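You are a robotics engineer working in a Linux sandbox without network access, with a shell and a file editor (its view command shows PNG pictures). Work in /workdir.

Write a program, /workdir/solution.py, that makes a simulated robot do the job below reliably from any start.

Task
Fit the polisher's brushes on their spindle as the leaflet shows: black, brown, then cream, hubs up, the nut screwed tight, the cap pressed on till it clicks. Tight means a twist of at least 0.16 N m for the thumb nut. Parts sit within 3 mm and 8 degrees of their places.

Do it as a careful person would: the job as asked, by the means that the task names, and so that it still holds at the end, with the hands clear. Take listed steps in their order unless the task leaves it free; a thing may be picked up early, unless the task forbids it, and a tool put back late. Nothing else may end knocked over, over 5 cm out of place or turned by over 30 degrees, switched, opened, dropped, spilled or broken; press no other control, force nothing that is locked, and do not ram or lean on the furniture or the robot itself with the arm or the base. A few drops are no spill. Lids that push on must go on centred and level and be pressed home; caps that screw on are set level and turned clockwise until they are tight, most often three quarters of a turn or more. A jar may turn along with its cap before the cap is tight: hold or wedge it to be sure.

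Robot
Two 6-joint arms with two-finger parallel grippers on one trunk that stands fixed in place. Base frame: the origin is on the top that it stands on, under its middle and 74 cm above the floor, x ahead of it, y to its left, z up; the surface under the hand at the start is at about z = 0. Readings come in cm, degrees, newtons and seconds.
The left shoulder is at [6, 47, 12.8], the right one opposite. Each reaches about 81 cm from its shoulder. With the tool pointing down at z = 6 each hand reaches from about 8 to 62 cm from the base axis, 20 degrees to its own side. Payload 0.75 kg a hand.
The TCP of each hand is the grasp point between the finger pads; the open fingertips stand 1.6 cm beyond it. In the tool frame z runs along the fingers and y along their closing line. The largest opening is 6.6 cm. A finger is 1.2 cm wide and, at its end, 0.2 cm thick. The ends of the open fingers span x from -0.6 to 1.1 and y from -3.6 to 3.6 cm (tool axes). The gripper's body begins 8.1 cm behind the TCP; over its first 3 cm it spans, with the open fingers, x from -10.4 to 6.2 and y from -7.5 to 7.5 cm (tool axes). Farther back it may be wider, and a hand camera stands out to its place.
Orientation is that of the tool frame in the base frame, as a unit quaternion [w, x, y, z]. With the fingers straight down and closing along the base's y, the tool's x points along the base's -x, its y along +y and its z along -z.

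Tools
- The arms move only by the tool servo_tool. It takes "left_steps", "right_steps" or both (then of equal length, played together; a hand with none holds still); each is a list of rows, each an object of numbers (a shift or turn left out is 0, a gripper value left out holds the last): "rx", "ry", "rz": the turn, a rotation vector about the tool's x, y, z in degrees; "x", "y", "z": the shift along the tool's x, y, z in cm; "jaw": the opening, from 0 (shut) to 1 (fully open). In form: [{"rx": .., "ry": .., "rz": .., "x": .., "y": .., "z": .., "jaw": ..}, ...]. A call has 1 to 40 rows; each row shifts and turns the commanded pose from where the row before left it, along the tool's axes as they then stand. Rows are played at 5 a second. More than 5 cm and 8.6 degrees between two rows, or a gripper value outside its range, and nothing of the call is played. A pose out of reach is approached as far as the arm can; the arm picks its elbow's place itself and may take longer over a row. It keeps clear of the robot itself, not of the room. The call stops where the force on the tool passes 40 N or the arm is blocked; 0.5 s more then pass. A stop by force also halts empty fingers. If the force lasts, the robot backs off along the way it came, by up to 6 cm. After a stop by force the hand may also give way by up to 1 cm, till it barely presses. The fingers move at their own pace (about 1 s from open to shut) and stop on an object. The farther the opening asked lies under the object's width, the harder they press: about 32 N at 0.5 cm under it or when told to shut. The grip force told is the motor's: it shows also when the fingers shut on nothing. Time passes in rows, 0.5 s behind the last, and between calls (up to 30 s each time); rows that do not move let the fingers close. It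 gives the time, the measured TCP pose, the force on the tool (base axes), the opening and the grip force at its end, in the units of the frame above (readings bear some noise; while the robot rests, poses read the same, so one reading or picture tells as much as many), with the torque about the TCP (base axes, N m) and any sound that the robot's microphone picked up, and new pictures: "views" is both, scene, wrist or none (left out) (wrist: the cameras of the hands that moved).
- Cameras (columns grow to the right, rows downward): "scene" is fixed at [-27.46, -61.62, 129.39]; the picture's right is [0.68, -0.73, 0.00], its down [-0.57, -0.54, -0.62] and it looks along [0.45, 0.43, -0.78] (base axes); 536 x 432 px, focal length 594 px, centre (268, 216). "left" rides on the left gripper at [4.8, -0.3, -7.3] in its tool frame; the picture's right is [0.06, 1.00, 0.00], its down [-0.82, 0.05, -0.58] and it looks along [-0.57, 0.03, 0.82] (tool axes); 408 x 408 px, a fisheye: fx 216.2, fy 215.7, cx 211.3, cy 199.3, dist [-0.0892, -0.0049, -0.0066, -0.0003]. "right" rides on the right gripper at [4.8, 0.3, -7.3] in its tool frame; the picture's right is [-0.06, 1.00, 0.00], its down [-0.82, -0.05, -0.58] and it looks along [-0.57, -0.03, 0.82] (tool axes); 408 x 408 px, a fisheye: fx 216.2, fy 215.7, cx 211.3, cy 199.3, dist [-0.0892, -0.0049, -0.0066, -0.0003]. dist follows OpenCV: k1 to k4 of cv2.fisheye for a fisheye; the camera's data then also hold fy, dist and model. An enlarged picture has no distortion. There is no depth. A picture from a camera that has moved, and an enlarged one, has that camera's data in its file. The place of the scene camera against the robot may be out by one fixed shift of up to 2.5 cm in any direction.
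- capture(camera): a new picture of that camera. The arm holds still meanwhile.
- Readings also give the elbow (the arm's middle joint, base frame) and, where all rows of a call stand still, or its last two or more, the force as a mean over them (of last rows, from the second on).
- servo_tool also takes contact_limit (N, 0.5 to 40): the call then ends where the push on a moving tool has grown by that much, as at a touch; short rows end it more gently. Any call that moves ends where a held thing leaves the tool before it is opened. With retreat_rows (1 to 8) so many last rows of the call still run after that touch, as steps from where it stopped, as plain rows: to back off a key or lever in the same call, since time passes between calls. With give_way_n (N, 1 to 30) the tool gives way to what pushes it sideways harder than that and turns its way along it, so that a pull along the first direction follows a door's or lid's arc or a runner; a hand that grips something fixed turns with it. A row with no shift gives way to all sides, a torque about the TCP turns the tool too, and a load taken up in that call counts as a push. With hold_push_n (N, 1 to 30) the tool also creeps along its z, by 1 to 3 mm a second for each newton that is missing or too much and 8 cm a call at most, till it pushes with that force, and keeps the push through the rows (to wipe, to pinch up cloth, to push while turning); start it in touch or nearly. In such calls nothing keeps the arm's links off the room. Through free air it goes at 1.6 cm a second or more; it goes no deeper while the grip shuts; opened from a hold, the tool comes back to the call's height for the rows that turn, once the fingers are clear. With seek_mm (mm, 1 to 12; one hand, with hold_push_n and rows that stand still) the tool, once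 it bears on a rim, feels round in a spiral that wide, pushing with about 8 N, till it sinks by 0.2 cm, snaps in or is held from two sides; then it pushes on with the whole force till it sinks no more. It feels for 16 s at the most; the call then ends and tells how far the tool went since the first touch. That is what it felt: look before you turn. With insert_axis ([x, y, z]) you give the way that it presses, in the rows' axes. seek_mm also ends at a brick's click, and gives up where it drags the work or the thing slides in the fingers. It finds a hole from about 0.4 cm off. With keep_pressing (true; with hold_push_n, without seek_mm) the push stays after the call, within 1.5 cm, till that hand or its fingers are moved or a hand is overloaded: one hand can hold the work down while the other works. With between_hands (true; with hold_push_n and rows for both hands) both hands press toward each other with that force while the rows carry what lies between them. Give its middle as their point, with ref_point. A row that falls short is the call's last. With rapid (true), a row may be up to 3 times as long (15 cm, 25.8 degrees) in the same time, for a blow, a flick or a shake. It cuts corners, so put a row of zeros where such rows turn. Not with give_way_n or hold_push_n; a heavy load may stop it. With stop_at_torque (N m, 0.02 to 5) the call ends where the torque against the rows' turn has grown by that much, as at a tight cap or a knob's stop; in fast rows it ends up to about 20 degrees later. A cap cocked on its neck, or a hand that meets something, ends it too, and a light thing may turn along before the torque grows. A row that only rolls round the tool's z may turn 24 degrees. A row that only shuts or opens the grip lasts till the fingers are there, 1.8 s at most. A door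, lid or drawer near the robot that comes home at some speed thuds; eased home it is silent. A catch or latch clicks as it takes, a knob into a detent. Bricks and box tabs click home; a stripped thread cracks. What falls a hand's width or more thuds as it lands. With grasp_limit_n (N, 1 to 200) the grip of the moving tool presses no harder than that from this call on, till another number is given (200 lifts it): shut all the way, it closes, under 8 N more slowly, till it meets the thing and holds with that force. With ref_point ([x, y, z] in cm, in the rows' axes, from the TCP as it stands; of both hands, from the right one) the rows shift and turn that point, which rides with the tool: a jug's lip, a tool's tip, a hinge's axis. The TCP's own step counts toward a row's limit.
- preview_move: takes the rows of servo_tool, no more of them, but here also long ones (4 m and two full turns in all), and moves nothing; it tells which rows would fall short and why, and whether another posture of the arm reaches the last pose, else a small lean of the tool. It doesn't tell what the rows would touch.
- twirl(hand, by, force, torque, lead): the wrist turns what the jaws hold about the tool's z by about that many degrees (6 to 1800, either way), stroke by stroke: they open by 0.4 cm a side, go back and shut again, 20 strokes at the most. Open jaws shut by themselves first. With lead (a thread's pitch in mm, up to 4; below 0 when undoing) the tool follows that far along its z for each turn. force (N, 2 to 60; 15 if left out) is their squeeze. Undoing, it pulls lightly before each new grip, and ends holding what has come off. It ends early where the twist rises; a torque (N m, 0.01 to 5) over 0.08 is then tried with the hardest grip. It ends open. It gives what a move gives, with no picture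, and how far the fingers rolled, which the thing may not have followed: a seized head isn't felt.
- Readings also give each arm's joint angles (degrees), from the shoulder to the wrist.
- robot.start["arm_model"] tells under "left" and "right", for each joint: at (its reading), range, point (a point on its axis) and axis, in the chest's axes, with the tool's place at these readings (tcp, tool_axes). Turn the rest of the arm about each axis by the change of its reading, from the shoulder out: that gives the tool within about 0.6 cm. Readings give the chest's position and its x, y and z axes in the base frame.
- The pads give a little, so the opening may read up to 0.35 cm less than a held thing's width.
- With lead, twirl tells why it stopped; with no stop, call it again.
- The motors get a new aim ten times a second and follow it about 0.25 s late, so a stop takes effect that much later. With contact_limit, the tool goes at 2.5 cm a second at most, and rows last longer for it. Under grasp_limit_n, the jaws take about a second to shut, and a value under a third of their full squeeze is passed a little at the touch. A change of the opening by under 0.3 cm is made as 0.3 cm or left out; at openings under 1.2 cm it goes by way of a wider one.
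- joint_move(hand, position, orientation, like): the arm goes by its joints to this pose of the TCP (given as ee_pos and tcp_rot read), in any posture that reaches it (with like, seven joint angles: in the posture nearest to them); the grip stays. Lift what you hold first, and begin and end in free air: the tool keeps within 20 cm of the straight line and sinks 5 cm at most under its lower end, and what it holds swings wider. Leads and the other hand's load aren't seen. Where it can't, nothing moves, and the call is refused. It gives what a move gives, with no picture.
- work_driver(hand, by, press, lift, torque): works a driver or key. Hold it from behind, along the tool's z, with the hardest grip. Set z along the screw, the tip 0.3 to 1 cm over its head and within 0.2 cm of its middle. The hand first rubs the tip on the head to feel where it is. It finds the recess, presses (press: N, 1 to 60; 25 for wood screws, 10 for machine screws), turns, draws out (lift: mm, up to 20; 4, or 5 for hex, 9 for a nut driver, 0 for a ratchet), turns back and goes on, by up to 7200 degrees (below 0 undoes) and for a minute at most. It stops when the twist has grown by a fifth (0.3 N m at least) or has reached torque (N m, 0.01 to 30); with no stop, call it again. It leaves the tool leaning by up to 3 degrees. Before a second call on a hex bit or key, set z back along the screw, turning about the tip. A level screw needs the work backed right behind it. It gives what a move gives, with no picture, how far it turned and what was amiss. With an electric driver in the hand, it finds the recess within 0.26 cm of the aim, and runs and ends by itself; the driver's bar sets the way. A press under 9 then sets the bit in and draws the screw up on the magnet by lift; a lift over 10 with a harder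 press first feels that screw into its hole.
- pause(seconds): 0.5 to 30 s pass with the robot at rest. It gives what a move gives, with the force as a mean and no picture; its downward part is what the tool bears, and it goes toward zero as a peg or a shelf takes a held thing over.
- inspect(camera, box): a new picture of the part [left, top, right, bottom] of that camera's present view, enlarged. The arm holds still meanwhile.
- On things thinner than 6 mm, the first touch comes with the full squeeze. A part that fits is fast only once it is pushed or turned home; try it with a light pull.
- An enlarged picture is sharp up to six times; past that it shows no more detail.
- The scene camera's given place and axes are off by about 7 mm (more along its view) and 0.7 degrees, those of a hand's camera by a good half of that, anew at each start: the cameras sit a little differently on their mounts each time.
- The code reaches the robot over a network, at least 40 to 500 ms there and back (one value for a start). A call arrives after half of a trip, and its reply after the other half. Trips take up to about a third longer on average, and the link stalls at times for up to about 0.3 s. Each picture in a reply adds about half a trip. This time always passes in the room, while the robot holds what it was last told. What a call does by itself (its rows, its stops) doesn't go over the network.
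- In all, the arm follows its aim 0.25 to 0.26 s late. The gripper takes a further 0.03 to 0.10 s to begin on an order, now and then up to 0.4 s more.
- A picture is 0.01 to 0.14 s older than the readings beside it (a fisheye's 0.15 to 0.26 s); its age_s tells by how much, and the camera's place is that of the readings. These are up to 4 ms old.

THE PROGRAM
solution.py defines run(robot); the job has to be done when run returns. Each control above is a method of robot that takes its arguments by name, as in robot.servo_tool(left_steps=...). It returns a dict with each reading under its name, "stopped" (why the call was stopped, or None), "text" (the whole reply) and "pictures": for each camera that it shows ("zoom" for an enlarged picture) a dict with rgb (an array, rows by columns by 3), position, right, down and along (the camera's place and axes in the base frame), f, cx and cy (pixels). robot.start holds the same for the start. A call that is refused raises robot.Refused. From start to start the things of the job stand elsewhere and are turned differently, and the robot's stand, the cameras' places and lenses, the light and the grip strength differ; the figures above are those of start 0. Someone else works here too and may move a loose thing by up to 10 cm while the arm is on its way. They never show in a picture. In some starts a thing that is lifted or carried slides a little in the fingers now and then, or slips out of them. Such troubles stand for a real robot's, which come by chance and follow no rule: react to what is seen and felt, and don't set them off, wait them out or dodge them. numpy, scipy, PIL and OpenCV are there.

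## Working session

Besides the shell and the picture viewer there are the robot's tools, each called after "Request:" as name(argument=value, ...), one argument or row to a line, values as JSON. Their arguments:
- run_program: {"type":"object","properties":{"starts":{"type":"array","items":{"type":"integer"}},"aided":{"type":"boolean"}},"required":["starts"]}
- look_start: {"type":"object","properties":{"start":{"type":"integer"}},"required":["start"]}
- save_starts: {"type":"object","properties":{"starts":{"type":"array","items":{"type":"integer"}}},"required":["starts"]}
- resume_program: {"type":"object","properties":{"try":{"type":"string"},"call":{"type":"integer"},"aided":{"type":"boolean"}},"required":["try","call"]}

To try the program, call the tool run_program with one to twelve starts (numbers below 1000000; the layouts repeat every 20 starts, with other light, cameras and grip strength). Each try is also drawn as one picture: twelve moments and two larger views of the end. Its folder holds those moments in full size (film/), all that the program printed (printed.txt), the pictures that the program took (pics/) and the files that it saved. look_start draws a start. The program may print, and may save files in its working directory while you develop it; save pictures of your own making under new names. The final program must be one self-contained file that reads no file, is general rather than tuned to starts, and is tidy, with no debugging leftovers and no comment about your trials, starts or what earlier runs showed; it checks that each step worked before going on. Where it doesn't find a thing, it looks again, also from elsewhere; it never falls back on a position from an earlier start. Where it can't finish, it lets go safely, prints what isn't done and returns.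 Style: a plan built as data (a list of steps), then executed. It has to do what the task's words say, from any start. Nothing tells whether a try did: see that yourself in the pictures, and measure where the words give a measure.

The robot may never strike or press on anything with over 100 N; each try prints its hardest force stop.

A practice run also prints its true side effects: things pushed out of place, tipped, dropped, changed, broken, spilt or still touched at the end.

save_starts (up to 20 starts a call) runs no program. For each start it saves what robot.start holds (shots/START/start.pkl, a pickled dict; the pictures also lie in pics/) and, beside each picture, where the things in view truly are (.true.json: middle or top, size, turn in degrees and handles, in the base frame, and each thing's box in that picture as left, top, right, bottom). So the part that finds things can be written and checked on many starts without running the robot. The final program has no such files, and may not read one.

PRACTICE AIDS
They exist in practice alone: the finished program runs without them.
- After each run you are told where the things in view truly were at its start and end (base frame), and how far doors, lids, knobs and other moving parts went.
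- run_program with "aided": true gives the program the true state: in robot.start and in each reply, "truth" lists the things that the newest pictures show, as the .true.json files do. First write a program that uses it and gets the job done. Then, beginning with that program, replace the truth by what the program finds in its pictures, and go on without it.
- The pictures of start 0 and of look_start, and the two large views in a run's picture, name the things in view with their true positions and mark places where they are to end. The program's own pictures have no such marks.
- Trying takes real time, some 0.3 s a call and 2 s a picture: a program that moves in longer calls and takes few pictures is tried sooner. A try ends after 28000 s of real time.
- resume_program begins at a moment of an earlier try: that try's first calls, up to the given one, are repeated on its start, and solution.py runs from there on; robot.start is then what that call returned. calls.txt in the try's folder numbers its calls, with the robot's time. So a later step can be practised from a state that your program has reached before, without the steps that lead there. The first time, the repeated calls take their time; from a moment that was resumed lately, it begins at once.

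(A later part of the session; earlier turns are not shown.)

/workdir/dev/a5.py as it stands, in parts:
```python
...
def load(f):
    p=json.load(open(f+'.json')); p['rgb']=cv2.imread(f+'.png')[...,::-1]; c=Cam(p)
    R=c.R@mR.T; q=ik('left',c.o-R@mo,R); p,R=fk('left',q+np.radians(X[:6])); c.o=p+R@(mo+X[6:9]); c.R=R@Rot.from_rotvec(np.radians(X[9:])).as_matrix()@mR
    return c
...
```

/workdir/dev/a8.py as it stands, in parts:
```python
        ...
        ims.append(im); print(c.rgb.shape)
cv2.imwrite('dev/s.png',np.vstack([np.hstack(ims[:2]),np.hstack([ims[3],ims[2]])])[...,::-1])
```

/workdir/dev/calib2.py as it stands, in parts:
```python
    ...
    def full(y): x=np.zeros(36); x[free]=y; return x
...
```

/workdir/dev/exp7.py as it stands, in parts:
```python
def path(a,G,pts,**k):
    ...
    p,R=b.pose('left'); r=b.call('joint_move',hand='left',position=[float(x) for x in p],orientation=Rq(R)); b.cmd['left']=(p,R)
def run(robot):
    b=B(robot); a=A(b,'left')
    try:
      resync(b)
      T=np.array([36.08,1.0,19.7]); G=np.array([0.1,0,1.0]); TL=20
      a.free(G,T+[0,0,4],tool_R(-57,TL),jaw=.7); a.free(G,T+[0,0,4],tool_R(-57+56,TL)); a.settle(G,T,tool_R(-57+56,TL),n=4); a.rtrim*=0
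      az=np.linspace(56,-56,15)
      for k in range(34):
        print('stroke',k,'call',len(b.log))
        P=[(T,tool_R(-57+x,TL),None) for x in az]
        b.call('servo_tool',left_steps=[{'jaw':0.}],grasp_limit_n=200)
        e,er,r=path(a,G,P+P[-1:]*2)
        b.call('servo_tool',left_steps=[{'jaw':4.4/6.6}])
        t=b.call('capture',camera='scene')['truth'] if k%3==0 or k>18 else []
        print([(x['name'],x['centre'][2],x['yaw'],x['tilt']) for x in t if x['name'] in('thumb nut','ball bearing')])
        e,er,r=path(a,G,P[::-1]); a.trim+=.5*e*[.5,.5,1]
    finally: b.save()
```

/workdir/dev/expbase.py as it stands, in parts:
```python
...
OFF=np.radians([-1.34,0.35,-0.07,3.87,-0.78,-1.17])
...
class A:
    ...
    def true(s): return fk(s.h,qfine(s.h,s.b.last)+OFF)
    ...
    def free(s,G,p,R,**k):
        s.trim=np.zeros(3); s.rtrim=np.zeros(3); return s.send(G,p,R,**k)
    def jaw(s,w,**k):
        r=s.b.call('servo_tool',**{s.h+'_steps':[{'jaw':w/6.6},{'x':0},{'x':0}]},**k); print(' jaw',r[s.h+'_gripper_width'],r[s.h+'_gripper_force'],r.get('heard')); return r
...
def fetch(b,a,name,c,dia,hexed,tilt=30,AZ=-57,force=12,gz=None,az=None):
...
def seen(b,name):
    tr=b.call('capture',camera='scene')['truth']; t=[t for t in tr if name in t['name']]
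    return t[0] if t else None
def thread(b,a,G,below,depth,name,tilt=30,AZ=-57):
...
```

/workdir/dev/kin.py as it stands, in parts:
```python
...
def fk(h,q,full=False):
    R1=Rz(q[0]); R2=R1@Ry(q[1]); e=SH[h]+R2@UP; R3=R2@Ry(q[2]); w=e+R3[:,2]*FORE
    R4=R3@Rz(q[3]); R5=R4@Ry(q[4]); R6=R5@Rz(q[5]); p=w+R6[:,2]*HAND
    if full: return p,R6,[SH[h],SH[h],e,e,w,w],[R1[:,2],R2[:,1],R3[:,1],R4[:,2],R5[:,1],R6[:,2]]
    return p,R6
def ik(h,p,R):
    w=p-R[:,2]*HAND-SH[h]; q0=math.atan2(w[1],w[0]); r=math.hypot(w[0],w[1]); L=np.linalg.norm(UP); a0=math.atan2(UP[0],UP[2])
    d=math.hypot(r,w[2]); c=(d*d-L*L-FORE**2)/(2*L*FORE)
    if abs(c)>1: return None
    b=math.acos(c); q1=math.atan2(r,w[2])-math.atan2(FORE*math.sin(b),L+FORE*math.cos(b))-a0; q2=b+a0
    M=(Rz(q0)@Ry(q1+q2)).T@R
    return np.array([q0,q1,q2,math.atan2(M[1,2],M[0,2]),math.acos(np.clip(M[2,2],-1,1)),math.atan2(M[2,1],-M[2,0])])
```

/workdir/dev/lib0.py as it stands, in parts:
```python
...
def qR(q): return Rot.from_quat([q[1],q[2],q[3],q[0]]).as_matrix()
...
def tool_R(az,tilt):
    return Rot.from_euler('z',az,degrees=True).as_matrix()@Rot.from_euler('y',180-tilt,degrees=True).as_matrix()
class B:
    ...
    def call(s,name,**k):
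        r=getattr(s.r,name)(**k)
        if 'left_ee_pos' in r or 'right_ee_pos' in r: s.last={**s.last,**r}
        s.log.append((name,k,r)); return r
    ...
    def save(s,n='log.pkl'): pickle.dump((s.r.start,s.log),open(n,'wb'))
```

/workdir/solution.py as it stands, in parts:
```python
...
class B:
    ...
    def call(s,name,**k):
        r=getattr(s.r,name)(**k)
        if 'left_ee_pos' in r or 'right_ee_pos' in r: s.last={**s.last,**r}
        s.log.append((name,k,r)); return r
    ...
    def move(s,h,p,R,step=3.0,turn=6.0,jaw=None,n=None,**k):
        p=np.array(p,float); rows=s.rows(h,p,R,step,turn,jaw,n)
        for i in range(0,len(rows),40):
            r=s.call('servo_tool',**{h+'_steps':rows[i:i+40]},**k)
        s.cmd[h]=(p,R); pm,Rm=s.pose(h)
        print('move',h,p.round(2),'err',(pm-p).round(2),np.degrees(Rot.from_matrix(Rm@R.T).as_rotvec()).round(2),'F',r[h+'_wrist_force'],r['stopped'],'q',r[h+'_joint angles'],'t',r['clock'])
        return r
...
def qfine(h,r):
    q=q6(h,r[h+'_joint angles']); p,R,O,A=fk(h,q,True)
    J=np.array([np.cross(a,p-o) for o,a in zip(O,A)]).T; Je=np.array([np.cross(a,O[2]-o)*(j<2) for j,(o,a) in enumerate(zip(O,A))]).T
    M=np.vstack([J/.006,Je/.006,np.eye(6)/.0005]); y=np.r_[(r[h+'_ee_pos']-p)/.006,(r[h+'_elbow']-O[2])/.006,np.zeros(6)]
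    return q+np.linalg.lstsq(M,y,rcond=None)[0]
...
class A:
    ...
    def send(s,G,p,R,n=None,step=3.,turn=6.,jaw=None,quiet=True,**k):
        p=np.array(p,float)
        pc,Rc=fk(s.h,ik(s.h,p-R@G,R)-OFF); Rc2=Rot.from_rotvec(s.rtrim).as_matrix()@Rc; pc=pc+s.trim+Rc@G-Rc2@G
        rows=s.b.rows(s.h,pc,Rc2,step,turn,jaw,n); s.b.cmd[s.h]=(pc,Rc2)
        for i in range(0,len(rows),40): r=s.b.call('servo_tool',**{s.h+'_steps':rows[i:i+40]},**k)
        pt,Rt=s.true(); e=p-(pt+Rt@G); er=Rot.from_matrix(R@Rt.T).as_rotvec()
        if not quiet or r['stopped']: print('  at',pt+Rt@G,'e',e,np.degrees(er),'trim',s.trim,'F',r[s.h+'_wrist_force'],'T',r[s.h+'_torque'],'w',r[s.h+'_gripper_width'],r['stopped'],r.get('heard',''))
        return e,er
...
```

```bash
cd /workdir; cut -c1-170 runs/016_start0/printed.txt | paste - - - - | cut -c1-330 | sed 's/  */ /g' | tail -36
```

```text
 settled 3 [-0.01 0.07 -0.12] [-0. 0.29 0.06] [-0.15 0.16 2.18] [-2.14 -1.27 -0.03]	stroke 0 call 9	 e [ 0.18 -0.05 -0.17] [-2.04 -0.71 -0.19] F [-4.3, 3.6, -13.2] T [-0.09, -0.25, 0.08] w 3.23 None 164.0	[('ball bearing', 19.0, 49.0, 3), ('thumb nut', 20.6, 114.0, 0)]
 e [ 0.17 -0.27 -1.32] [-1.08 -0.81 -0.07] F [-3.4, 7.1, -3.2] T [-0.06, -0.01, -0.07] w 4.43 None 169.0	stroke 1 call 14	 e [ 0.1 -0.2 -1.34] [-0.31 0.11 -0.04] F [-7.0, 7.8, 1.9] T [-0.13, -0.29, 0.09] w 3.28 None 174.2	[]
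 e [ 0.22 -0.19 -0.62] [-1.09 -0.86 0.1 ] F [-3.8, 8.1, -2.7] T [-0.06, -0.03, -0.04] w 4.38 None 178.9	stroke 2 call 18	 e [ 0.11 -0.23 -0.63] [-0.8 -0.25 -0.14] F [-7.9, 8.6, -1.3] T [-0.06, -0.29, 0.04] w 3.31 None 184.0	[]
 e [ 0.12 -0.18 -0.33] [-0.99 -0.68 0.12] F [-4.7, 8.0, -3.0] T [-0.1, 0.0, 0.03] w 4.42 None 188.8	stroke 3 call 22	 e [ 0.17 -0.05 -0.28] [-0.91 -0.09 -0.12] F [-6.4, 7.2, -2.3] T [-0.04, -0.38, 0.07] w 3.26 None 194.1	[('ball bearing', 19.0, 49.0, 3), ('thumb nut', 20.4, 139.0, 0)]
 e [ 0.12 -0.08 -0.18] [-0.83 -0.73 0.27] F [-4.6, 7.3, -3.2] T [-0.05, 0.02, -0.02] w 4.35 None 199.1	stroke 4 call 27	 e [ 0.19 -0. -0.1 ] [-1.41 -0.12 0.37] F [-8.1, 9.8, -2.1] T [-0.14, -0.43, 0.08] w 3.23 None 204.8	[]
 e [-0.01 -0.11 -0.03] [-1.07 -0.69 0.12] F [-3.8, 8.0, -3.3] T [-0.08, 0.0, -0.02] w 4.43 None 209.6	stroke 5 call 31	 e [ 0.21 0.05 -0.02] [-1.58 -0.45 0.36] F [-8.4, 10.5, -3.7] T [-0.19, -0.34, 0.07] w 3.23 None 214.7	[]
 e [ 0.03 0.04 -0.06] [-1.11 -0.86 -0.23] F [-0.4, 2.6, -1.0] T [0.05, 0.04, -0.02] w 4.43 None 219.6	stroke 6 call 35	 e [ 0.23 0.08 -0.04] [-1.34 -0.47 0.48] F [-8.0, 10.3, -2.9] T [-0.21, -0.37, 0.07] w 3.23 None 225.6	[('ball bearing', 19.0, 49.0, 3), ('thumb nut', 20.3, 144.0, 0)]
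 e [-0.02 -0.08 -0.01] [-0.81 -0.82 0.06] F [-3.6, 7.7, -3.9] T [-0.12, 0.04, -0.01] w 4.43 None 230.6	stroke 7 call 40	 e [0.24 0.1 0.05] [-1.38 -0.49 0.36] F [-8.5, 9.8, -2.6] T [-0.15, -0.4, 0.1] w 3.23 None 235.7	[]
 e [0.07 0.07 0.05] [-0.94 -0.81 0.26] F [-3.0, 6.9, -3.0] T [-0.1, 0.04, 0.01] w 4.45 None 240.5	stroke 8 call 44	 e [0.22 0.07 0.01] [-1.23 -0.32 0.21] F [-8.1, 9.2, -2.8] T [-0.17, -0.39, 0.15] w 3.23 None 245.6	[]
 e [0.05 0.14 0.02] [-0.95 -0.5 -0.2 ] F [-3.9, 8.4, -3.2] T [-0.08, -0.02, -0.01] w 4.45 None 250.6	stroke 9 call 48	 e [0.22 0.07 0.06] [-1.68 -0.77 0.25] F [-8.2, 9.4, -4.5] T [-0.2, -0.5, 0.11] w 3.23 None 255.9	[('ball bearing', 19.0, 44.0, 0), ('thumb nut', 20.1, 145.0, 0)]
 e [-0.01 0.12 -0.03] [-1.15 -0.86 -0.07] F [-2.1, 3.5, -1.0] T [0.01, 0.03, -0.02] w 4.43 None 261.1	stroke 10 call 53	 e [0.3 0.32 0.01] [-1.15 -0.33 0.53] F [-6.5, 5.2, -3.1] T [-0.11, -0.45, 0.08] w 3.22 None 266.4	[]
 e [ 0.01 0.08 -0.03] [-0.84 -0.47 -0.22] F [-2.9, 6.6, -2.8] T [-0.07, 0.0, -0.01] w 4.42 None 271.3	stroke 11 call 57	 e [ 0.2 0.02 -0.02] [-1.34 -0.42 0.25] F [-8.1, 9.7, -3.0] T [-0.15, -0.53, 0.07] w 3.23 None 276.6	[]
 e [0.06 0.08 0.02] [-0.89 -0.65 0.09] F [-4.2, 8.5, -3.0] T [-0.08, -0.01, -0.03] w 4.43 None 281.4	stroke 12 call 61	 e [ 0.18 -0.01 0.01] [-1.68 -0.67 0.25] F [-8.8, 12.2, -3.1] T [-0.14, -0.39, 0.15] w 3.26 None 286.7	[('ball bearing', 18.8, 31.0, 0), ('thumb nut', 20.0, 149.0, 0)]
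 e [0.08 0.12 0. ] [-0.79 -0.75 -0.13] F [-3.9, 8.0, -3.4] T [-0.1, 0.03, -0.03] w 4.37 None 291.7	stroke 13 call 66	 e [0.19 0.01 0.05] [-1.58 -0.61 0.05] F [-8.6, 10.4, -3.6] T [-0.09, -0.41, 0.13] w 3.3 None 296.8	[]
 e [0.08 0.05 0.05] [-1.06 -1.02 -0.02] F [-4.2, 7.5, -4.0] T [-0.07, 0.01, -0.03] w 4.4 None 301.6	stroke 14 call 70	 e [0.23 0.05 0.07] [-1.68 -0.5 0.26] F [-8.5, 10.3, -3.7] T [-0.12, -0.49, 0.14] w 3.33 None 306.7	[]
 e [0.02 0.1 0.02] [-0.79 -1.01 0.11] F [-3.0, 7.6, -2.9] T [-0.05, 0.04, -0.03] w 4.42 None 311.5	stroke 15 call 74	 e [0.26 0.17 0.06] [-1.56 -0.24 0.53] F [-8.3, 9.4, -4.2] T [-0.16, -0.62, 0.11] w 3.23 None 316.6	[('ball bearing', 18.7, 19.0, 0), ('thumb nut', 19.8, 172.0, 0)]
 e [ 0. 0.08 -0.03] [-0.99 -0.9 -0.21] F [-2.8, 6.5, -2.2] T [-0.07, -0.05, -0.05] w 4.43 None 321.8	stroke 16 call 79	 e [ 0.29 0.26 -0. ] [-1.08 -0.34 0.53] F [-6.6, 7.2, -3.1] T [-0.16, -0.42, 0.15] w 3.22 None 327.0	[]
 e [0.01 0.09 0.09] [-1.28 -0.8 0.03] F [-3.2, 6.7, -3.0] T [-0.11, 0.01, -0.01] w 4.42 None 331.8	stroke 17 call 83	 e [0.27 0.2 0.07] [-1.51 -0.32 0.44] F [-8.3, 10.0, -4.6] T [-0.19, -0.57, 0.16] w 3.23 None 337.0	[]
 e [ 0.01 -0.01 -0.08] [-0.84 -0.76 0.04] F [-4.1, 7.7, -3.2] T [-0.07, 0.0, -0.02] w 4.43 None 341.8	stroke 18 call 87	 e [ 0.41 0.52 -0.07] [-0.86 -0.87 -0.49] F [-6.4, 4.4, -3.3] T [-0.09, -0.34, 0.24] w 3.23 None 346.9	[('ball bearing', 18.6, 7.0, 0), ('thumb nut', 19.7, -131.0, 0)]
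 e [-0.07 0.03 0.02] [-0.81 -0.74 0.03] F [-4.8, 7.5, -2.2] T [-0.13, 0.0, 0.0] w 4.42 None 351.9	stroke 19 call 92	 e [ 1.01 1.77 -0.08] [0.81 0.6 2.31] F [2.0, -13.6, -5.8] T [-0.2, -0.15, -0.22] w 2.32 None 357.0	[('ball bearing', 18.6, 7.0, 0), ('thumb nut', 19.7, -131.0, 0)]
 e [-0.04 0.09 0.01] [-1.01 -0.81 0.02] F [-4.1, 7.3, -2.8] T [-0.09, 0.02, -0.04] w 4.42 None 362.0	stroke 20 call 97	 e [ 0.97 1.75 -0.07] [0.93 0.55 2.28] F [4.0, -14.4, -6.1] T [-0.2, -0.17, -0.22] w 2.38 None 367.1	[('ball bearing', 18.6, 7.0, 0), ('thumb nut', 19.7, -131.0, 0)]
 e [-0.01 0.13 0.01] [-0.99 -0.75 0.09] F [-3.9, 8.1, -3.6] T [-0.12, 0.0, -0.03] w 4.38 None 372.1	stroke 21 call 102	 e [ 0.97 1.79 -0.09] [1.03 0.52 1.86] F [1.7, -12.4, -4.9] T [-0.2, -0.13, -0.21] w 2.3 None 377.8	[('ball bearing', 18.6, 7.0, 0), ('thumb nut', 19.7, -131.0, 0)]
 e [0.01 0.12 0.03] [-1. -0.77 0.01] F [-3.8, 7.5, -3.1] T [-0.07, 0.01, -0.02] w 4.42 None 383.2	stroke 22 call 107	 e [ 0.99 1.8 -0.02] [0.89 0.33 2.29] F [4.0, -15.2, -4.5] T [-0.08, -0.13, -0.23] w 2.34 None 388.5	[('ball bearing', 18.6, 7.0, 0), ('thumb nut', 19.7, -131.0, 0)]
 e [0.04 0.11 0.03] [-0.89 -0.71 0.15] F [-3.0, 7.2, -2.8] T [-0.08, 0.03, -0.03] w 4.45 None 393.5	stroke 23 call 112	 e [ 0.96 1.74 -0.05] [1.01 0.45 1.99] F [2.8, -14.5, -5.1] T [-0.2, -0.2, -0.2] w 2.38 None 398.7	[('ball bearing', 18.6, 7.0, 0), ('thumb nut', 19.7, -131.0, 0)]
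 e [-0.06 0.04 -0.04] [-1.16 -0.95 -0.31] F [-4.0, 7.8, -3.8] T [-0.07, -0.02, -0.05] w 4.38 None 403.9	stroke 24 call 117	 e [ 0.97 1.76 -0.09] [1.08 0.43 2.01] F [2.0, -13.0, -4.9] T [-0.2, -0.16, -0.17] w 2.38 None 409.2	[('ball bearing', 18.6, 7.0, 0), ('thumb nut', 19.7, -131.0, 0)]
 e [0. 0.08 0.05] [-0.76 -0.73 -0.05] F [-4.3, 6.9, -2.9] T [-0.08, 0.01, 0.01] w 4.38 None 414.4	stroke 25 call 122	 e [ 0.96 1.74 -0.02] [1.21 0.63 2.33] F [4.3, -14.5, -5.5] T [-0.17, -0.15, -0.2] w 2.4 None 419.5	[('ball bearing', 18.6, 7.0, 0), ('thumb nut', 19.7, -131.0, 0)]
 e [0.04 0.03 0.05] [-0.83 -0.7 0.11] F [-3.1, 7.5, -3.7] T [-0.07, 0.0, -0.05] w 4.4 None 424.5	stroke 26 call 127	 e [ 0.99 1.76 -0.06] [1. 0.47 2.04] F [2.3, -13.6, -6.0] T [-0.18, -0.17, -0.19] w 2.38 None 429.7	[('ball bearing', 18.6, 7.0, 0), ('thumb nut', 19.7, -131.0, 0)]
 e [-0.05 0.15 -0.05] [-0.78 -0.7 -0. ] F [-4.2, 7.7, -3.7] T [-0.12, -0.03, -0.07] w 4.38 None 434.9	stroke 27 call 132	 e [ 0.97 1.74 -0.08] [1.12 0.51 2.15] F [2.8, -13.5, -5.5] T [-0.18, -0.17, -0.2] w 2.38 None 440.0	[('ball bearing', 18.6, 7.0, 0), ('thumb nut', 19.7, -131.0, 0)]
 e [ 0.02 0.04 -0. ] [-0.92 -0.7 0.1 ] F [-3.9, 7.3, -3.3] T [-0.03, 0.02, -0.05] w 4.38 None 445.0	stroke 28 call 137	 e [ 0.96 1.75 -0.07] [1.28 0.74 2.31] F [3.6, -15.7, -5.9] T [-0.19, -0.17, -0.2] w 2.4 None 450.3	[('ball bearing', 18.6, 7.0, 0), ('thumb nut', 19.7, -131.0, 0)]
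 e [ 0.03 0.09 -0.05] [-0.87 -0.74 -0.04] F [-2.9, 7.9, -3.7] T [-0.11, -0.03, -0.01] w 4.4 None 455.3	stroke 29 call 142	 e [ 0.99 1.77 -0.13] [1.32 0.59 2.29] F [4.5, -15.4, -3.9] T [-0.2, -0.22, -0.17] w 2.34 None 460.4	[('ball bearing', 18.6, 7.0, 0), ('thumb nut', 19.7, -131.0, 0)]
 e [0.01 0.05 0.02] [-0.99 -0.62 -0.11] F [-3.5, 8.2, -2.8] T [-0.08, -0.03, -0.06] w 4.43 None 465.8	stroke 30 call 147	 e [ 0.97 1.76 -0.03] [0.79 0.38 2.06] F [2.4, -14.0, -6.3] T [-0.18, -0.09, -0.17] w 2.38 None 470.9	[('ball bearing', 18.6, 7.0, 0), ('thumb nut', 19.7, -131.0, 0)]
 e [0.04 0.09 0.06] [-1.02 -0.68 0.24] F [-3.9, 8.0, -3.0] T [-0.06, 0.04, -0.04] w 4.37 None 476.0	stroke 31 call 152	 e [ 0.95 1.75 -0.05] [1.22 0.62 2.25] F [3.3, -15.3, -5.0] T [-0.18, -0.16, -0.18] w 2.42 None 481.1	[('ball bearing', 18.6, 7.0, 0), ('thumb nut', 19.7, -131.0, 0)]
 e [0.03 0.07 0. ] [-0.84 -0.8 -0.02] F [-4.2, 7.4, -3.5] T [-0.13, 0.0, -0.05] w 4.42 None 486.1	stroke 32 call 157	 e [ 0.99 1.77 -0.12] [0.72 0.28 1.91] F [2.6, -12.5, -6.7] T [-0.21, -0.16, -0.16] w 2.34 None 491.2	[('ball bearing', 18.6, 7.0, 0), ('thumb nut', 19.7, -131.0, 0)]
 e [0.07 0.18 0.08] [-0.87 -0.67 0.02] F [-3.0, 7.3, -2.8] T [-0.09, 0.01, -0.05] w 4.43 None 496.3	stroke 33 call 162	 e [0.95 1.73 0.02] [0.96 0.41 2.07] F [2.4, -15.1, -5.8] T [-0.2, -0.18, -0.19] w 2.43 None 501.4	[('ball bearing', 18.6, 7.0, 0), ('thumb nut', 19.7, -131.0, 0)]
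 e [-0.04 0.08 0.06] [-0.93 -0.94 -0.18] F [-3.7, 7.4, -2.9] T [-0.08, 0.0, -0.03] w 4.43 None 506.6			
```

```bash
cd /workdir; head -3 runs/016_start0/calls.txt; grep -n -E " 3(4[0-9]|5[0-3])\.[0-9] s" runs/016_start0/calls.txt
```

```text
1 0.8 s servo_tool
2 4.3 s servo_tool
3 6.0 s servo_tool
200:200 341.8 s servo_tool
201:201 342.9 s servo_tool
202:202 346.9 s servo_tool
203:203 348.0 s servo_tool
204:204 348.1 s capture
205:205 351.9 s servo_tool
206:206 353.0 s servo_tool
```

```bash
cd /workdir; python3 - <<'E' > dev/st.py
import sys
exec(open('solution.py').read())
s,log=pickle.load(open('runs/016_start0/log.pkl','rb'))
for n,k,r in log[:87]:
    if n=='joint_move': p=np.array(k['position']); R=qR(k['orientation'])
    if n=='servo_tool' and 'p' in dir():
        for w in k['left_steps']:
            p=p+R@[w.get(x,0) for x in 'xyz']; R=R@Rot.from_rotvec(np.radians([w.get(x,0) for x in ('rx','ry','rz')])).as_matrix()
print('CP=np.array(',p.tolist(),');CR=np.array(',R.tolist(),')')
print('#',r['clock'])
E
cat dev/st.py; python3 - <<'E'
s=open('/workdir/dev/exp7.py').read()
open('/workdir/dev/expbase2.py','w').write(s[:s.index('def run(')])
E
cat > dev/exp8.py <<'E'
def run(robot):
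    b=B(robot); a=A(b,'left'); b.cmd['left']=(CP,CR)
    try:
      T=np.array([36.08,1.0,19.7]); G=np.array([0.1,0,1.0]); TL=20
      R=tool_R(-1,TL); a.trim=CP-fk('left',ik('left',T-R@G,R)-OFF)[0]; print(a.trim)
      def ny(): return [(x['centre'][2],x['yaw']) for x in b.call('capture',camera='scene')['truth'] if x['name'] in('thumb nut','ball bearing')]
      b.call('servo_tool',left_steps=[{'jaw':0.}],grasp_limit_n=200)
      x=56
      for x2 in [48,40,32,24,16,8,0,-6,-12,-15,-18,-21,-24,-27,-30,-33,-36,-39,-42,-48,-54]:
        print(x2,end=''); e,er,r=path(a,G,[(T,tool_R(-57+x2,TL),None)]*3); print('     ',r['left_mean force'],ny() if x2<-10 else '')
      b.call('servo_tool',left_steps=[{'jaw':4.4/6.6}])
      path(a,G,[(T,tool_R(-57+x,TL),None) for x in np.linspace(-48,16,9)])
      b.call('servo_tool',left_steps=[{'jaw':0.}],grasp_limit_n=200)
      for x2 in [16,13,10,7,4,1,-2,-5,-8,-14]:
        print(x2,end=''); e,er,r=path(a,G,[(T,tool_R(-57+x2,TL),None)]*3); print('     ',r['left_mean force'],ny())
      b.call('servo_tool',left_steps=[{'jaw':5/6.6}])
      print('CALL',len(b.log))
      a.free(G,T+[0,0,5],tool_R(-57,TL))
      G,R=fetch(b,a,'cap',[29.6,1.4,0],1.9,False,gz=1.3,tilt=30,az=-15); 
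      print('CALL',len(b.log))
      T=thread(b,a,G,1.3,19.,'cap',tilt=30)
      print('CALL',len(b.log))
    finally: b.save()
E
cat dev/lib0.py dev/kin.py dev/cam.py dev/expbase.py dev/expbase2.py dev/st.py dev/exp8.py > solution.py
```

```text
CP=np.array( [35.726326990675545, 1.517064022363626, 21.5452312355803] );CR=np.array( [[-0.9592035865065839, 0.021030561230810676, 0.2819329621154464], [0.015002063719115291, 0.9996106914969028, -0.02352453037188751], [-0.28231793729240906, -0.01833523764142053, -0.9591456622138091]] )
# 341.8
```

Request:
resume_program(
  try="016_start0",
  call=200,
  aided=true,
)

```text
start 0: the program ran to its end; ended at 451 s after 107 calls; force stops 0; side effects: bs cap is still touched; picture: runs/017_start0/film.png
truly, at the start (base frame, cm): brush flange middle [15.5, 7.2, 0.5], turned 165.0 degrees; wheel brush middle [54.2, 12.6, 1.8], turned -71.0 degrees; spacer ring middle [43.5, 22.8, 0.6], turned 107.0 degrees; wheel brush middle [41.7, -16.9, 1.8], turned -144.0 degrees; spacer ring middle [54.2, -2.3, 0.6], turned 39.0 degrees; wheel brush middle [39.8, 37.0, 1.8], turned -168.0 degrees; brush flange middle [44.8, -29.4, 0.5], turned 19.0 degrees; ball bearing middle [16.0, -2.0, 0.5], turned 19.0 degrees; thumb nut middle [25.8, 21.1, 0.7], turned -137.0 degrees; end cap middle [29.6, 1.4, 0.8], turned 84.0 degrees
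truly, at the end (base frame, cm): brush flange middle [15.5, 7.2, 0.5], turned 165.0 degrees; wheel brush middle [54.2, 12.6, 1.8], turned -71.0 degrees; spacer ring middle [43.5, 22.8, 0.6], turned 107.0 degrees; wheel brush middle [41.7, -16.9, 1.8], turned -144.0 degrees; spacer ring middle [54.2, -2.3, 0.6], turned 39.0 degrees; wheel brush middle [39.8, 37.0, 1.8], turned -168.0 degrees; brush flange middle [44.8, -29.4, 0.5], turned 19.0 degrees; ball bearing middle [35.8, 1.0, 18.6], turned 8.0 degrees; thumb nut middle [35.8, 1.0, 19.7], turned -131.0 degrees; end cap middle [35.8, 1.1, 21.7], turned 47.0 degrees; leaflet middle [70.9, -19.6, 13.3], turned -86.0 degrees
 [-0.05, -0.32, 0.7] w 3.28 None  392.3
      [0.25, -4.12, -6.64] [(18.6, 8.0), (19.7, -131.0)]
CALL 59
 settled 5 [ 0.02 -0.02 -0.03] [-0.37  0.04  0.1 ] [0.27 0.06 1.98] [-1.99 -0.74 -0.03]
 settled 5 [-0.02 -0.01  0.08] [-0.23 -0.01  0.19] [ 0.33 -0.1   0.96] [-1.18 -0.59  0.07]
 jaw 1.82 9.3 None
held {'name': 'end cap', 'centre': [29.5, 1.2, 3.5], 'size': [1.9, 1.9, 1.6], 'yaw': 85.0, 'tilt': 1, 'foot_top_z': [2.7, 4.4]} in tool [ 0.37 -0.28  1.36]
CALL 82
 settled 7 [-0.09 -0.05 -0.27] [ 0.35  0.17 -0.39] [-0.02  0.63  1.97] [-2.04 -1.48  0.24]
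over {'name': 'end cap', 'centre': [35.8, 0.8, 23.6], 'size': [1.9, 1.9, 1.6], 'yaw': 45.0, 'tilt': 3, 'foot_top_z': [22.7, 24.4]}
 settled 1 [ 0.   -0.03  0.04] [ 0.07  0.1  -0.34] [0.   0.73 1.85] [-1.97 -1.46  0.04]
  at [36.03  1.17 23.39] e [-0.03  0.03 -0.09] [ 0.25  0.19 -0.35] trim [0.   0.73 1.85] F [2.9, -5.3, 2.1] T [0.1, 0.04, 0.01] w 1.82 None 
  at [36.05  1.23 23.04] e [-0.06 -0.03 -0.04] [ 0.07  0.22 -0.22] trim [-0.02  0.75  1.85] F [3.6, -5.5, 1.6] T [0.12, 0.05, 0.0] w 1.82 None 
  at [36.04  1.19 22.96] e [-0.05  0.01 -0.26] [ 0.48  0.3  -0.24] trim [-0.04  0.73  1.85] F [3.3, -6.0, 2.8] T [0.08, -0.02, 0.02] w 1.82 None 
  at [35.94  1.24 22.47] e [ 0.05 -0.05 -0.07] [0.36 0.47 0.38] trim [-0.07  0.73  1.85] F [3.5, -4.9, -1.8] T [-0.13, -0.12, 0.02] w 1.82 None 
  at [35.94  1.24 22.45] e [ 0.05 -0.04 -0.35] [0.45 0.41 0.21] trim [-0.07  0.73  1.85] F [3.8, -6.4, 1.6] T [0.0, 0.08, -0.01] w 1.82 None 
  at [35.95  1.25 22.36] e [ 0.04 -0.05 -0.56] [0.62 0.38 0.16] trim [-0.07  0.73  1.85] F [2.8, -7.0, 2.3] T [0.06, 0.07, 0.04] w 1.82 None 
  at [35.95  1.26 22.11] e [ 0.04 -0.06 -0.61] [ 0.64  0.49 -0.04] trim [-0.07  0.73  1.85] F [4.5, -7.6, 4.2] T [0.02, 0.1, 0.0] w 1.82 None 
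  at [35.96  1.25 22.09] e [ 0.03 -0.05 -0.89] [ 1.03  0.74 -0.04] trim [-0.07  0.73  1.85] F [2.4, -4.5, 4.3] T [0.0, 0.01, -0.01] w 1.82 None 
  at [35.96  1.24 22.07] e [ 0.04 -0.04 -1.17] [1.34 1.13 0.16] trim [-0.07  0.73  1.85] F [1.0, -3.8, 5.2] T [-0.09, -0.08, 0.04] w 1.81 None 
  at [35.97  1.25 22.08] e [ 0.02 -0.06 -1.48] [1.52 1.15 0.11] trim [-0.07  0.73  1.85] F [2.5, -2.8, 8.0] T [0.09, 0.01, 0.02] w 1.81 None 
  at [35.95  1.27 22.08] e [ 0.04 -0.07 -1.78] [1.77 1.48 0.3 ] trim [-0.07  0.73  1.85] F [2.8, -3.5, 7.1] T [0.06, -0.03, -0.02] w 1.81 None 
STUCK
end {'name': 'end cap', 'centre': [35.8, 1.1, 21.7], 'size': [1.9, 1.9, 1.6], 'yaw': 47.0, 'tilt': 1, 'foot_top_z': [20.9, 22.5]}
CALL 107
```

```bash
cd /workdir; cat runs/017_start0/printed.txt | sed 's/  */ /g' | awk '/^ \[/{printf "%s\n",$0;next}{printf "%s%s",$0,(/^-?[0-9]+ e/?"":"\n")}' | cut -c1-230
```

```text
[0.1 0.17 0.98]
48 e [-0.07 -0.17 -0.1 ] [-1.57 -0.87 -1.44] F [-2.9, 2.9, 7.1] T [0.0, 0.09, 0.09] w 3.3 None 344.1 [-2.56, 3.56, 8.2] 
40 e [-0.06 -0.13 -0.1 ] [-1.69 -0.88 -0.68] F [-2.5, 2.6, 9.1] T [0.29, 0.13, 0.1] w 3.3 None 345.4 [-2.28, 3.01, 8.96] 
32 e [-0.06 -0.09 -0.1 ] [-1.48 -0.58 -0.29] F [-2.7, 3.3, 9.5] T [0.33, 0.07, 0.04] w 3.3 None 346.7 [-2.36, 3.26, 8.88] 
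24 e [-0.08 -0.06 -0.09] [-1.63 -0.87 -0.59] F [-3.5, 3.5, 8.6] T [0.23, 0.0, 0.08] w 3.28 None 347.9 [-2.22, 3.23, 8.58] 
16 e [-0.07 -0.04 -0.09] [-1.4 -0.73 -0.57] F [-2.3, 2.1, 7.9] T [0.34, -0.01, 0.13] w 3.26 None 349.2 [-1.96, 2.59, 8.61] 
8 e [-0.05 -0.02 -0.08] [-1.59 -0.96 -1.3 ] F [-2.3, 3.7, 8.2] T [0.24, -0.06, 0.21] w 3.26 None 350.5 [-2.59, 2.95, 8.26] 
0 e [-0.06 0.03 -0.12] [-1.07 -1.24 -1.68] F [-0.9, 1.0, 7.6] T [0.32, -0.03, 0.24] w 3.28 None 351.8 [-1.59, 2.28, 8.14] 
-6 e [-0.01 0.06 -0.13] [-1.19 -0.9 -1.89] F [-3.0, 4.9, 0.3] T [0.09, -0.19, 0.34] w 3.28 None 353.0 [-3.16, 3.75, 1.08] 
-12 e [-0.02 0.08 -0.08] [-0.9 -1.32 -2.62] F [-4.3, 5.5, -1.9] T [-0.01, -0.2, 0.45] w 3.3 None 354.3 [-3.71, 4.24, -2.27] [(18.6, 8.0), (19.7, -131.0)]
-15 e [ 0.01 0.08 -0.1 ] [-0.83 -1.07 -2.56] F [-4.5, 5.6, -2.4] T [0.02, -0.14, 0.45] w 3.31 None 355.8 [-4.39, 4.68, -1.94] [(18.6, 8.0), (19.7, -131.0)]
-18 e [ 0.02 0.11 -0.09] [-0.88 -1.22 -2.04] F [-4.0, 5.4, -2.8] T [-0.02, -0.09, 0.34] w 3.33 None 357.4 [-3.58, 4.17, -2.0] [(18.6, 8.0), (19.7, -131.0)]
-21 e [ 0.04 0.14 -0.11] [-0.87 -0.86 -1.62] F [-4.7, 4.6, -1.4] T [0.01, -0.13, 0.29] w 3.31 None 358.9 [-3.91, 4.11, -1.96] [(18.6, 8.0), (19.7, -131.0)]
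-24 e [ 0.08 0.09 -0.1 ] [-1.09 -0.78 -1.35] F [-4.5, 5.8, -1.7] T [-0.02, -0.21, 0.23] w 3.3 None 360.4 [-4.47, 6.01, -2.13] [(18.6, 8.0), (19.7, -131.0)]
-27 e [ 0.08 0.08 -0.09] [-1.38 -0.56 -0.34] F [-6.8, 7.8, -1.3] T [0.01, -0.14, 0.08] w 3.26 None 361.9 [-5.46, 6.55, -1.3] [(18.6, 8.0), (19.7, -131.0)]
-30 e [ 0.1 0.15 -0.1 ] [-1.16 -0.73 -0.78] F [-5.3, 7.3, -1.9] T [0.08, -0.35, 0.27] w 3.23 None 363.4 [-6.05, 6.86, -1.51] [(18.6, 8.0), (19.7, -131.0)]
-33 e [ 0.11 0.2 -0.07] [-0.98 -1.25 -1.98] F [-6.9, 4.9, -2.9] T [0.04, -0.41, 0.47] w 3.23 None 364.9 [-5.35, 4.76, -1.68] [(18.6, 8.0), (19.7, -131.0)]
-36 e [ 0.08 0.25 -0.07] [-1. -1.49 -3.14] F [-6.8, 5.5, -1.2] T [0.01, -0.33, 0.67] w 3.23 None 366.4 [-5.84, 5.07, -2.34] [(18.6, 8.0), (19.7, -131.0)]
-39 e [ 0.12 0.27 -0.06] [-0.96 -1.48 -2.76] F [-3.6, 2.4, 0.5] T [0.13, -0.24, 0.61] w 3.28 None 367.9 [-4.15, 2.67, -2.07] [(18.6, 8.0), (19.7, -131.0)]
-42 e [ 0.15 0.21 -0.07] [-1.32 -1.27 -2.4 ] F [-5.9, 6.5, -3.3] T [-0.01, -0.29, 0.55] w 3.31 None 369.5 [-6.08, 5.63, -2.66] [(18.6, 8.0), (19.7, -131.0)]
-48 e [ 0.21 0.29 -0.06] [-1.12 -1.05 -1.44] F [-6.8, 5.7, -2.4] T [0.01, -0.31, 0.45] w 3.33 None 371.0 [-7.01, 6.08, -2.24] [(18.6, 8.0), (19.7, -131.0)]
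-54 e [ 0.35 0.45 -0.09] [-1.01 -0.63 0.03] F [-5.8, 5.5, -2.4] T [-0.03, -0.21, 0.16] w 3.25 None 372.5 [-6.21, 5.34, -3.28] [(18.6, 8.0), (19.7, -131.0)]
 e [-0.04 0.25 0.69] [-1.53 -0.89 0.03] F [-1.7, 2.8, -2.7] T [-0.09, -0.02, -0.03] w 4.45 None 376.2
16 e [-0.17 0.05 0.55] [-1.71 -0.9 -0.21] F [0.4, 0.5, 0.9] T [0.18, 0.07, 0.01] w 3.31 None 378.6 [0.55, -0.4, 0.61] [(18.6, 8.0), (19.7, -131.0)]
13 e [-0.19 0.09 0.57] [-1.6 -1.24 -2.19] F [-1.4, 1.2, 0.6] T [0.14, -0.11, 0.36] w 3.31 None 380.1 [-0.92, 1.02, 0.31] [(18.6, 8.0), (19.7, -131.0)]
10 e [-0.24 0.15 0.55] [-1.46 -1.07 -1.69] F [2.7, -2.8, 2.6] T [0.22, 0.01, 0.27] w 3.31 None 381.7 [1.64, -2.69, 4.61] [(18.6, 8.0), (19.7, -131.0)]
7 e [-0.27 0.25 0.57] [-1.22 -1.2 -1.63] F [3.3, -3.8, 5.7] T [0.18, 0.05, 0.19] w 3.3 None 383.2 [3.06, -4.13, 3.53] [(18.6, 8.0), (19.7, -131.0)]
4 e [-0.29 0.33 0.54] [-1.26 -0.95 -1.11] F [4.8, -6.3, 2.6] T [0.17, -0.05, 0.18] w 3.23 None 384.7 [4.44, -6.45, 2.08] [(18.6, 8.0), (19.7, -131.0)]
1 e [-0.28 0.37 0.53] [-1.08 -1.07 -1.41] F [2.9, -4.3, 0.2] T [-0.05, -0.08, 0.2] w 3.22 None 386.2 [3.66, -5.32, 2.34] [(18.6, 8.0), (19.7, -131.0)]
-2 e [-0.27 0.37 0.55] [-1.02 -1.17 -2.13] F [3.7, -7.2, 5.6] T [0.15, -0.02, 0.29] w 3.22 None 387.7 [4.06, -6.98, 4.39] [(18.6, 8.0), (19.7, -131.0)]
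-5 e [-0.23 0.36 0.59] [-1.05 -1.29 -2.75] F [4.5, -7.7, 2.4] T [0.18, -0.06, 0.4] w 3.22 None 389.2 [3.89, -6.29, 2.98] [(18.6, 8.0), (19.7, -131.0)]
-8 e [-0.18 0.34 0.57] [-0.8 -1.64 -3.03] F [0.8, -2.2, -2.1] T [-0.02, -0.22, 0.55] w 3.23 None 390.8 [0.16, -2.37, -0.44] [(18.6, 8.0), (19.7, -131.0)]
-14 e [-0.18 0.45 0.54] [-0.41 -1.66 -3.66] F [0.6, -4.0, -7.2] T [-0.05, -0.32, 0.7] w 3.28 None 392.3 [0.25, -4.12, -6.64] [(18.6, 8.0), (19.7, -131.0)]
CALL 59
 settled 5 [ 0.02 -0.02 -0.03] [-0.37 0.04 0.1 ] [0.27 0.06 1.98] [-1.99 -0.74 -0.03]
 settled 5 [-0.02 -0.01 0.08] [-0.23 -0.01 0.19] [ 0.33 -0.1 0.96] [-1.18 -0.59 0.07]
 jaw 1.82 9.3 None
held {'name': 'end cap', 'centre': [29.5, 1.2, 3.5], 'size': [1.9, 1.9, 1.6], 'yaw': 85.0, 'tilt': 1, 'foot_top_z': [2.7, 4.4]} in tool [ 0.37 -0.28 1.36]
CALL 82
 settled 7 [-0.09 -0.05 -0.27] [ 0.35 0.17 -0.39] [-0.02 0.63 1.97] [-2.04 -1.48 0.24]
over {'name': 'end cap', 'centre': [35.8, 0.8, 23.6], 'size': [1.9, 1.9, 1.6], 'yaw': 45.0, 'tilt': 3, 'foot_top_z': [22.7, 24.4]}
 settled 1 [ 0. -0.03 0.04] [ 0.07 0.1 -0.34] [0. 0.73 1.85] [-1.97 -1.46 0.04]
 at [36.03 1.17 23.39] e [-0.03 0.03 -0.09] [ 0.25 0.19 -0.35] trim [0. 0.73 1.85] F [2.9, -5.3, 2.1] T [0.1, 0.04, 0.01] w 1.82 None 
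 at [36.05 1.23 23.04] e [-0.06 -0.03 -0.04] [ 0.07 0.22 -0.22] trim [-0.02 0.75 1.85] F [3.6, -5.5, 1.6] T [0.12, 0.05, 0.0] w 1.82 None 
 at [36.04 1.19 22.96] e [-0.05 0.01 -0.26] [ 0.48 0.3 -0.24] trim [-0.04 0.73 1.85] F [3.3, -6.0, 2.8] T [0.08, -0.02, 0.02] w 1.82 None 
 at [35.94 1.24 22.47] e [ 0.05 -0.05 -0.07] [0.36 0.47 0.38] trim [-0.07 0.73 1.85] F [3.5, -4.9, -1.8] T [-0.13, -0.12, 0.02] w 1.82 None 
 at [35.94 1.24 22.45] e [ 0.05 -0.04 -0.35] [0.45 0.41 0.21] trim [-0.07 0.73 1.85] F [3.8, -6.4, 1.6] T [0.0, 0.08, -0.01] w 1.82 None 
 at [35.95 1.25 22.36] e [ 0.04 -0.05 -0.56] [0.62 0.38 0.16] trim [-0.07 0.73 1.85] F [2.8, -7.0, 2.3] T [0.06, 0.07, 0.04] w 1.82 None 
 at [35.95 1.26 22.11] e [ 0.04 -0.06 -0.61] [ 0.64 0.49 -0.04] trim [-0.07 0.73 1.85] F [4.5, -7.6, 4.2] T [0.02, 0.1, 0.0] w 1.82 None 
 at [35.96 1.25 22.09] e [ 0.03 -0.05 -0.89] [ 1.03 0.74 -0.04] trim [-0.07 0.73 1.85] F [2.4, -4.5, 4.3] T [0.0, 0.01, -0.01] w 1.82 None 
 at [35.96 1.24 22.07] e [ 0.04 -0.04 -1.17] [1.34 1.13 0.16] trim [-0.07 0.73 1.85] F [1.0, -3.8, 5.2] T [-0.09, -0.08, 0.04] w 1.81 None 
 at [35.97 1.25 22.08] e [ 0.02 -0.06 -1.48] [1.52 1.15 0.11] trim [-0.07 0.73 1.85] F [2.5, -2.8, 8.0] T [0.09, 0.01, 0.02] w 1.81 None 
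 at [35.95 1.27 22.08] e [ 0.04 -0.07 -1.78] [1.77 1.48 0.3 ] trim [-0.07 0.73 1.85] F [2.8, -3.5, 7.1] T [0.06, -0.03, -0.02] w 1.81 None 
STUCK
end {'name': 'end cap', 'centre': [35.8, 1.1, 21.7], 'size': [1.9, 1.9, 1.6], 'yaw': 47.0, 'tilt': 1, 'foot_top_z': [20.9, 22.5]}
CALL 107
```

```bash
cd /workdir; cat > dev/a9.py <<'E'
exec(open('solution.py').read())
D=[]
def track(log,p,R,h='left'):
    for n,k,r in log:
        if n=='joint_move': p=np.array(k['position']); R=qR(k['orientation'])
        if n=='servo_tool' and p is not None:
            for w in k[h+'_steps']:
                p=p+R@[w.get(x,0) for x in 'xyz']; R=R@Rot.from_rotvec(np.radians([w.get(x,0) for x in ('rx','ry','rz')])).as_matrix()
            qc=ik(h,p,R)
            if qc is None: continue
            q=qfine(h,r); pt,Rt,O,Ax=fk(h,q,True)
            F=np.array(r.get(h+'_mean force',r[h+'_wrist_force'])); T=np.array(r[h+'_torque'])
            tau=np.array([np.cross(a,pt-o)@F/100+a@T for o,a in zip(O,Ax)])
            D.append((np.degrees((qc-q+np.pi)%(2*np.pi)-np.pi),tau,np.degrees(q),r[h+'_gripper_width']))
    return p,R
s,log=pickle.load(open('runs/011_start0/log.pkl','rb'))
p0=np.array(s['left_ee_pos']);R0=qR(s['left_tcp_rot'])
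track(log,p0,R0); n=len(D); p,R=track(log[:56],p0,R0); del D[n:]
track(pickle.load(open('runs/014_start0/log.pkl','rb'))[1],p,R)
track(pickle.load(open('runs/017_start0/log.pkl','rb'))[1],CP,CR)
E=np.array([d[0] for d in D]);T=np.array([d[1] for d in D]);Q=np.array([d[2] for d in D])
W=420;im=np.full((2*W,3*W,3),255,'u1')
for j in range(6):
    A_=np.c_[T[:,j],np.ones(len(T))]; x=np.linalg.lstsq(A_,E[:,j],rcond=None)[0]; print(j,'deg/Nm',x,'K Nm/rad',-57.3/x[0],'res',np.std(A_@x-E[:,j]),'tau range',T[:,j].min(),T[:,j].max())
    for t,e in zip(T[:,j],E[:,j]):
        cv2.circle(im,(int(j%3*W+W/2+t/np.abs(T[:,j]).max()*W*.48),int(j//3*W+W/2-e/np.abs(E[:,j]).max()*W*.48)),2,(200,0,0),-1)
    cv2.line(im,(j%3*W,j//3*W+W//2),(j%3*W+W-10,j//3*W+W//2),(0,0,0));cv2.line(im,(j%3*W+W//2,j//3*W),(j%3*W+W//2,j//3*W+W-10),(0,0,0))
    cv2.putText(im,'j%d tau %.2f e %.2f'%(j,np.abs(T[:,j]).max(),np.abs(E[:,j]).max()),(j%3*W+5,j//3*W+15),0,.5,(0,0,255))
cv2.imwrite('dev/s.png',im)
E
rm dev/s.png; python3 dev/a9.py
```

```text
0 deg/Nm [-0.38  0.03] K Nm/rad 150.95125908098896 res 0.26082450675301105 tau range -1.1142826614968502 0.8697341330232805
1 deg/Nm [-0.18 -1.3 ] K Nm/rad 311.72585525802253 res 0.9030656518907347 tau range -12.93814447309489 6.050330378684546
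2 deg/Nm [-0.19  0.64] K Nm/rad 297.00942271599047 res 0.6256129771514364 tau range -8.21746930681913 4.713728800066967
3 deg/Nm [-0.49 -0.26] K Nm/rad 118.11845989618472 res 0.35544299408816743 tau range -0.3415664867852953 0.3944214193176998
4 deg/Nm [ 0.05 -0.42] K Nm/rad -1227.3356035816792 res 0.4382285726732343 tau range -2.850913355259251 1.9897593537619167
5 deg/Nm [-7.04  0.12] K Nm/rad 8.137966889422612 res 0.3864460908264912 tau range -0.5517873338138356 0.1532621974911891
```

View /workdir/dev/s.png

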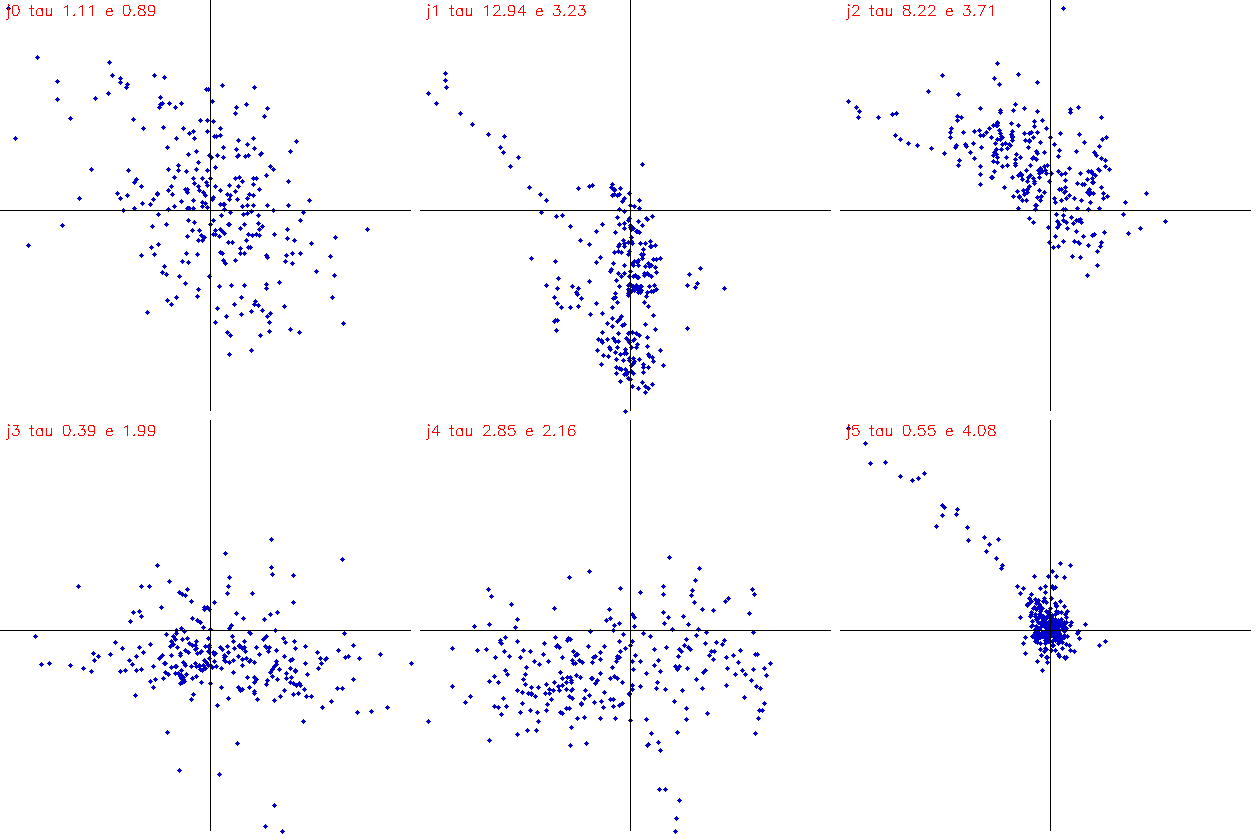

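```bash
cd /workdir; python3 - <<'E' > dev/st2.py
exec(open('solution.py').read())
s,log=pickle.load(open('runs/017_start0/log.pkl','rb'))
p,R=CP,CR
for n,k,r in log[:103]:
    if n=='servo_tool':
        for w in k['left_steps']:
            p=p+R@[w.get(x,0) for x in 'xyz']; R=R@Rot.from_rotvec(np.radians([w.get(x,0) for x in ('rx','ry','rz')])).as_matrix()
print('CP=np.array(',p.tolist(),');CR=np.array(',R.tolist(),')')
print('#',r['clock'])
E
cat dev/st2.py; tail -6 runs/017_start0/calls.txt
cat > dev/exp9.py <<'E'
KJ=np.array([43,265,227,10,37,10.4])
def run(robot):
    b=B(robot); a=A(b,'left'); b.cmd['left']=(CP,CR)
    try:
      G=np.array([0.1,0,1.0]); q0=ik('left',CP,CR)
      a.jaw(0,grasp_limit_n=200)
      p,R,O,Ax=fk('left',qfine('left',b.last),True); J=np.array([np.cross(x,p+R@G-o) for o,x in zip(O,Ax)]).T/100
      for F in range(0,40,3):
        pc,Rc=fk('left',q0+J.T@[0,0,-F]/KJ)
        rows=b.rows('left',pc,Rc,n=2); b.cmd['left']=(pc,Rc); r=b.call('servo_tool',left_steps=rows+[{'x':0}]*2)
        pt,Rt=a.true(); print(F,pt+Rt@G,np.degrees(np.arccos(-Rt[2,2])).round(1),r['left_mean force'],r['left_gripper_width'],r['stopped'],r.get('heard'),seen(b,'cap'))
        if r['stopped']: break
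    finally: b.save()
E
cat dev/lib0.py dev/kin.py dev/cam.py dev/expbase.py dev/expbase2.py dev/st2.py dev/exp9.py > solution.py
```

```text
CP=np.array( [35.592309174039066, 2.613013951058977, 24.137655534709218] );CR=np.array( [[-0.4892603277807209, 0.8349714038778241, 0.2518870508108005], [0.6928943041288806, 0.5475374399983265, -0.46914841479621244], [-0.5296431014991336, -0.05500460441037412, -0.8464352772232553]] )
# 446.6
302 445.3 s servo_tool
303 446.6 s servo_tool
304 448.1 s servo_tool
305 449.3 s servo_tool
306 450.6 s servo_tool
307 450.8 s capture
```

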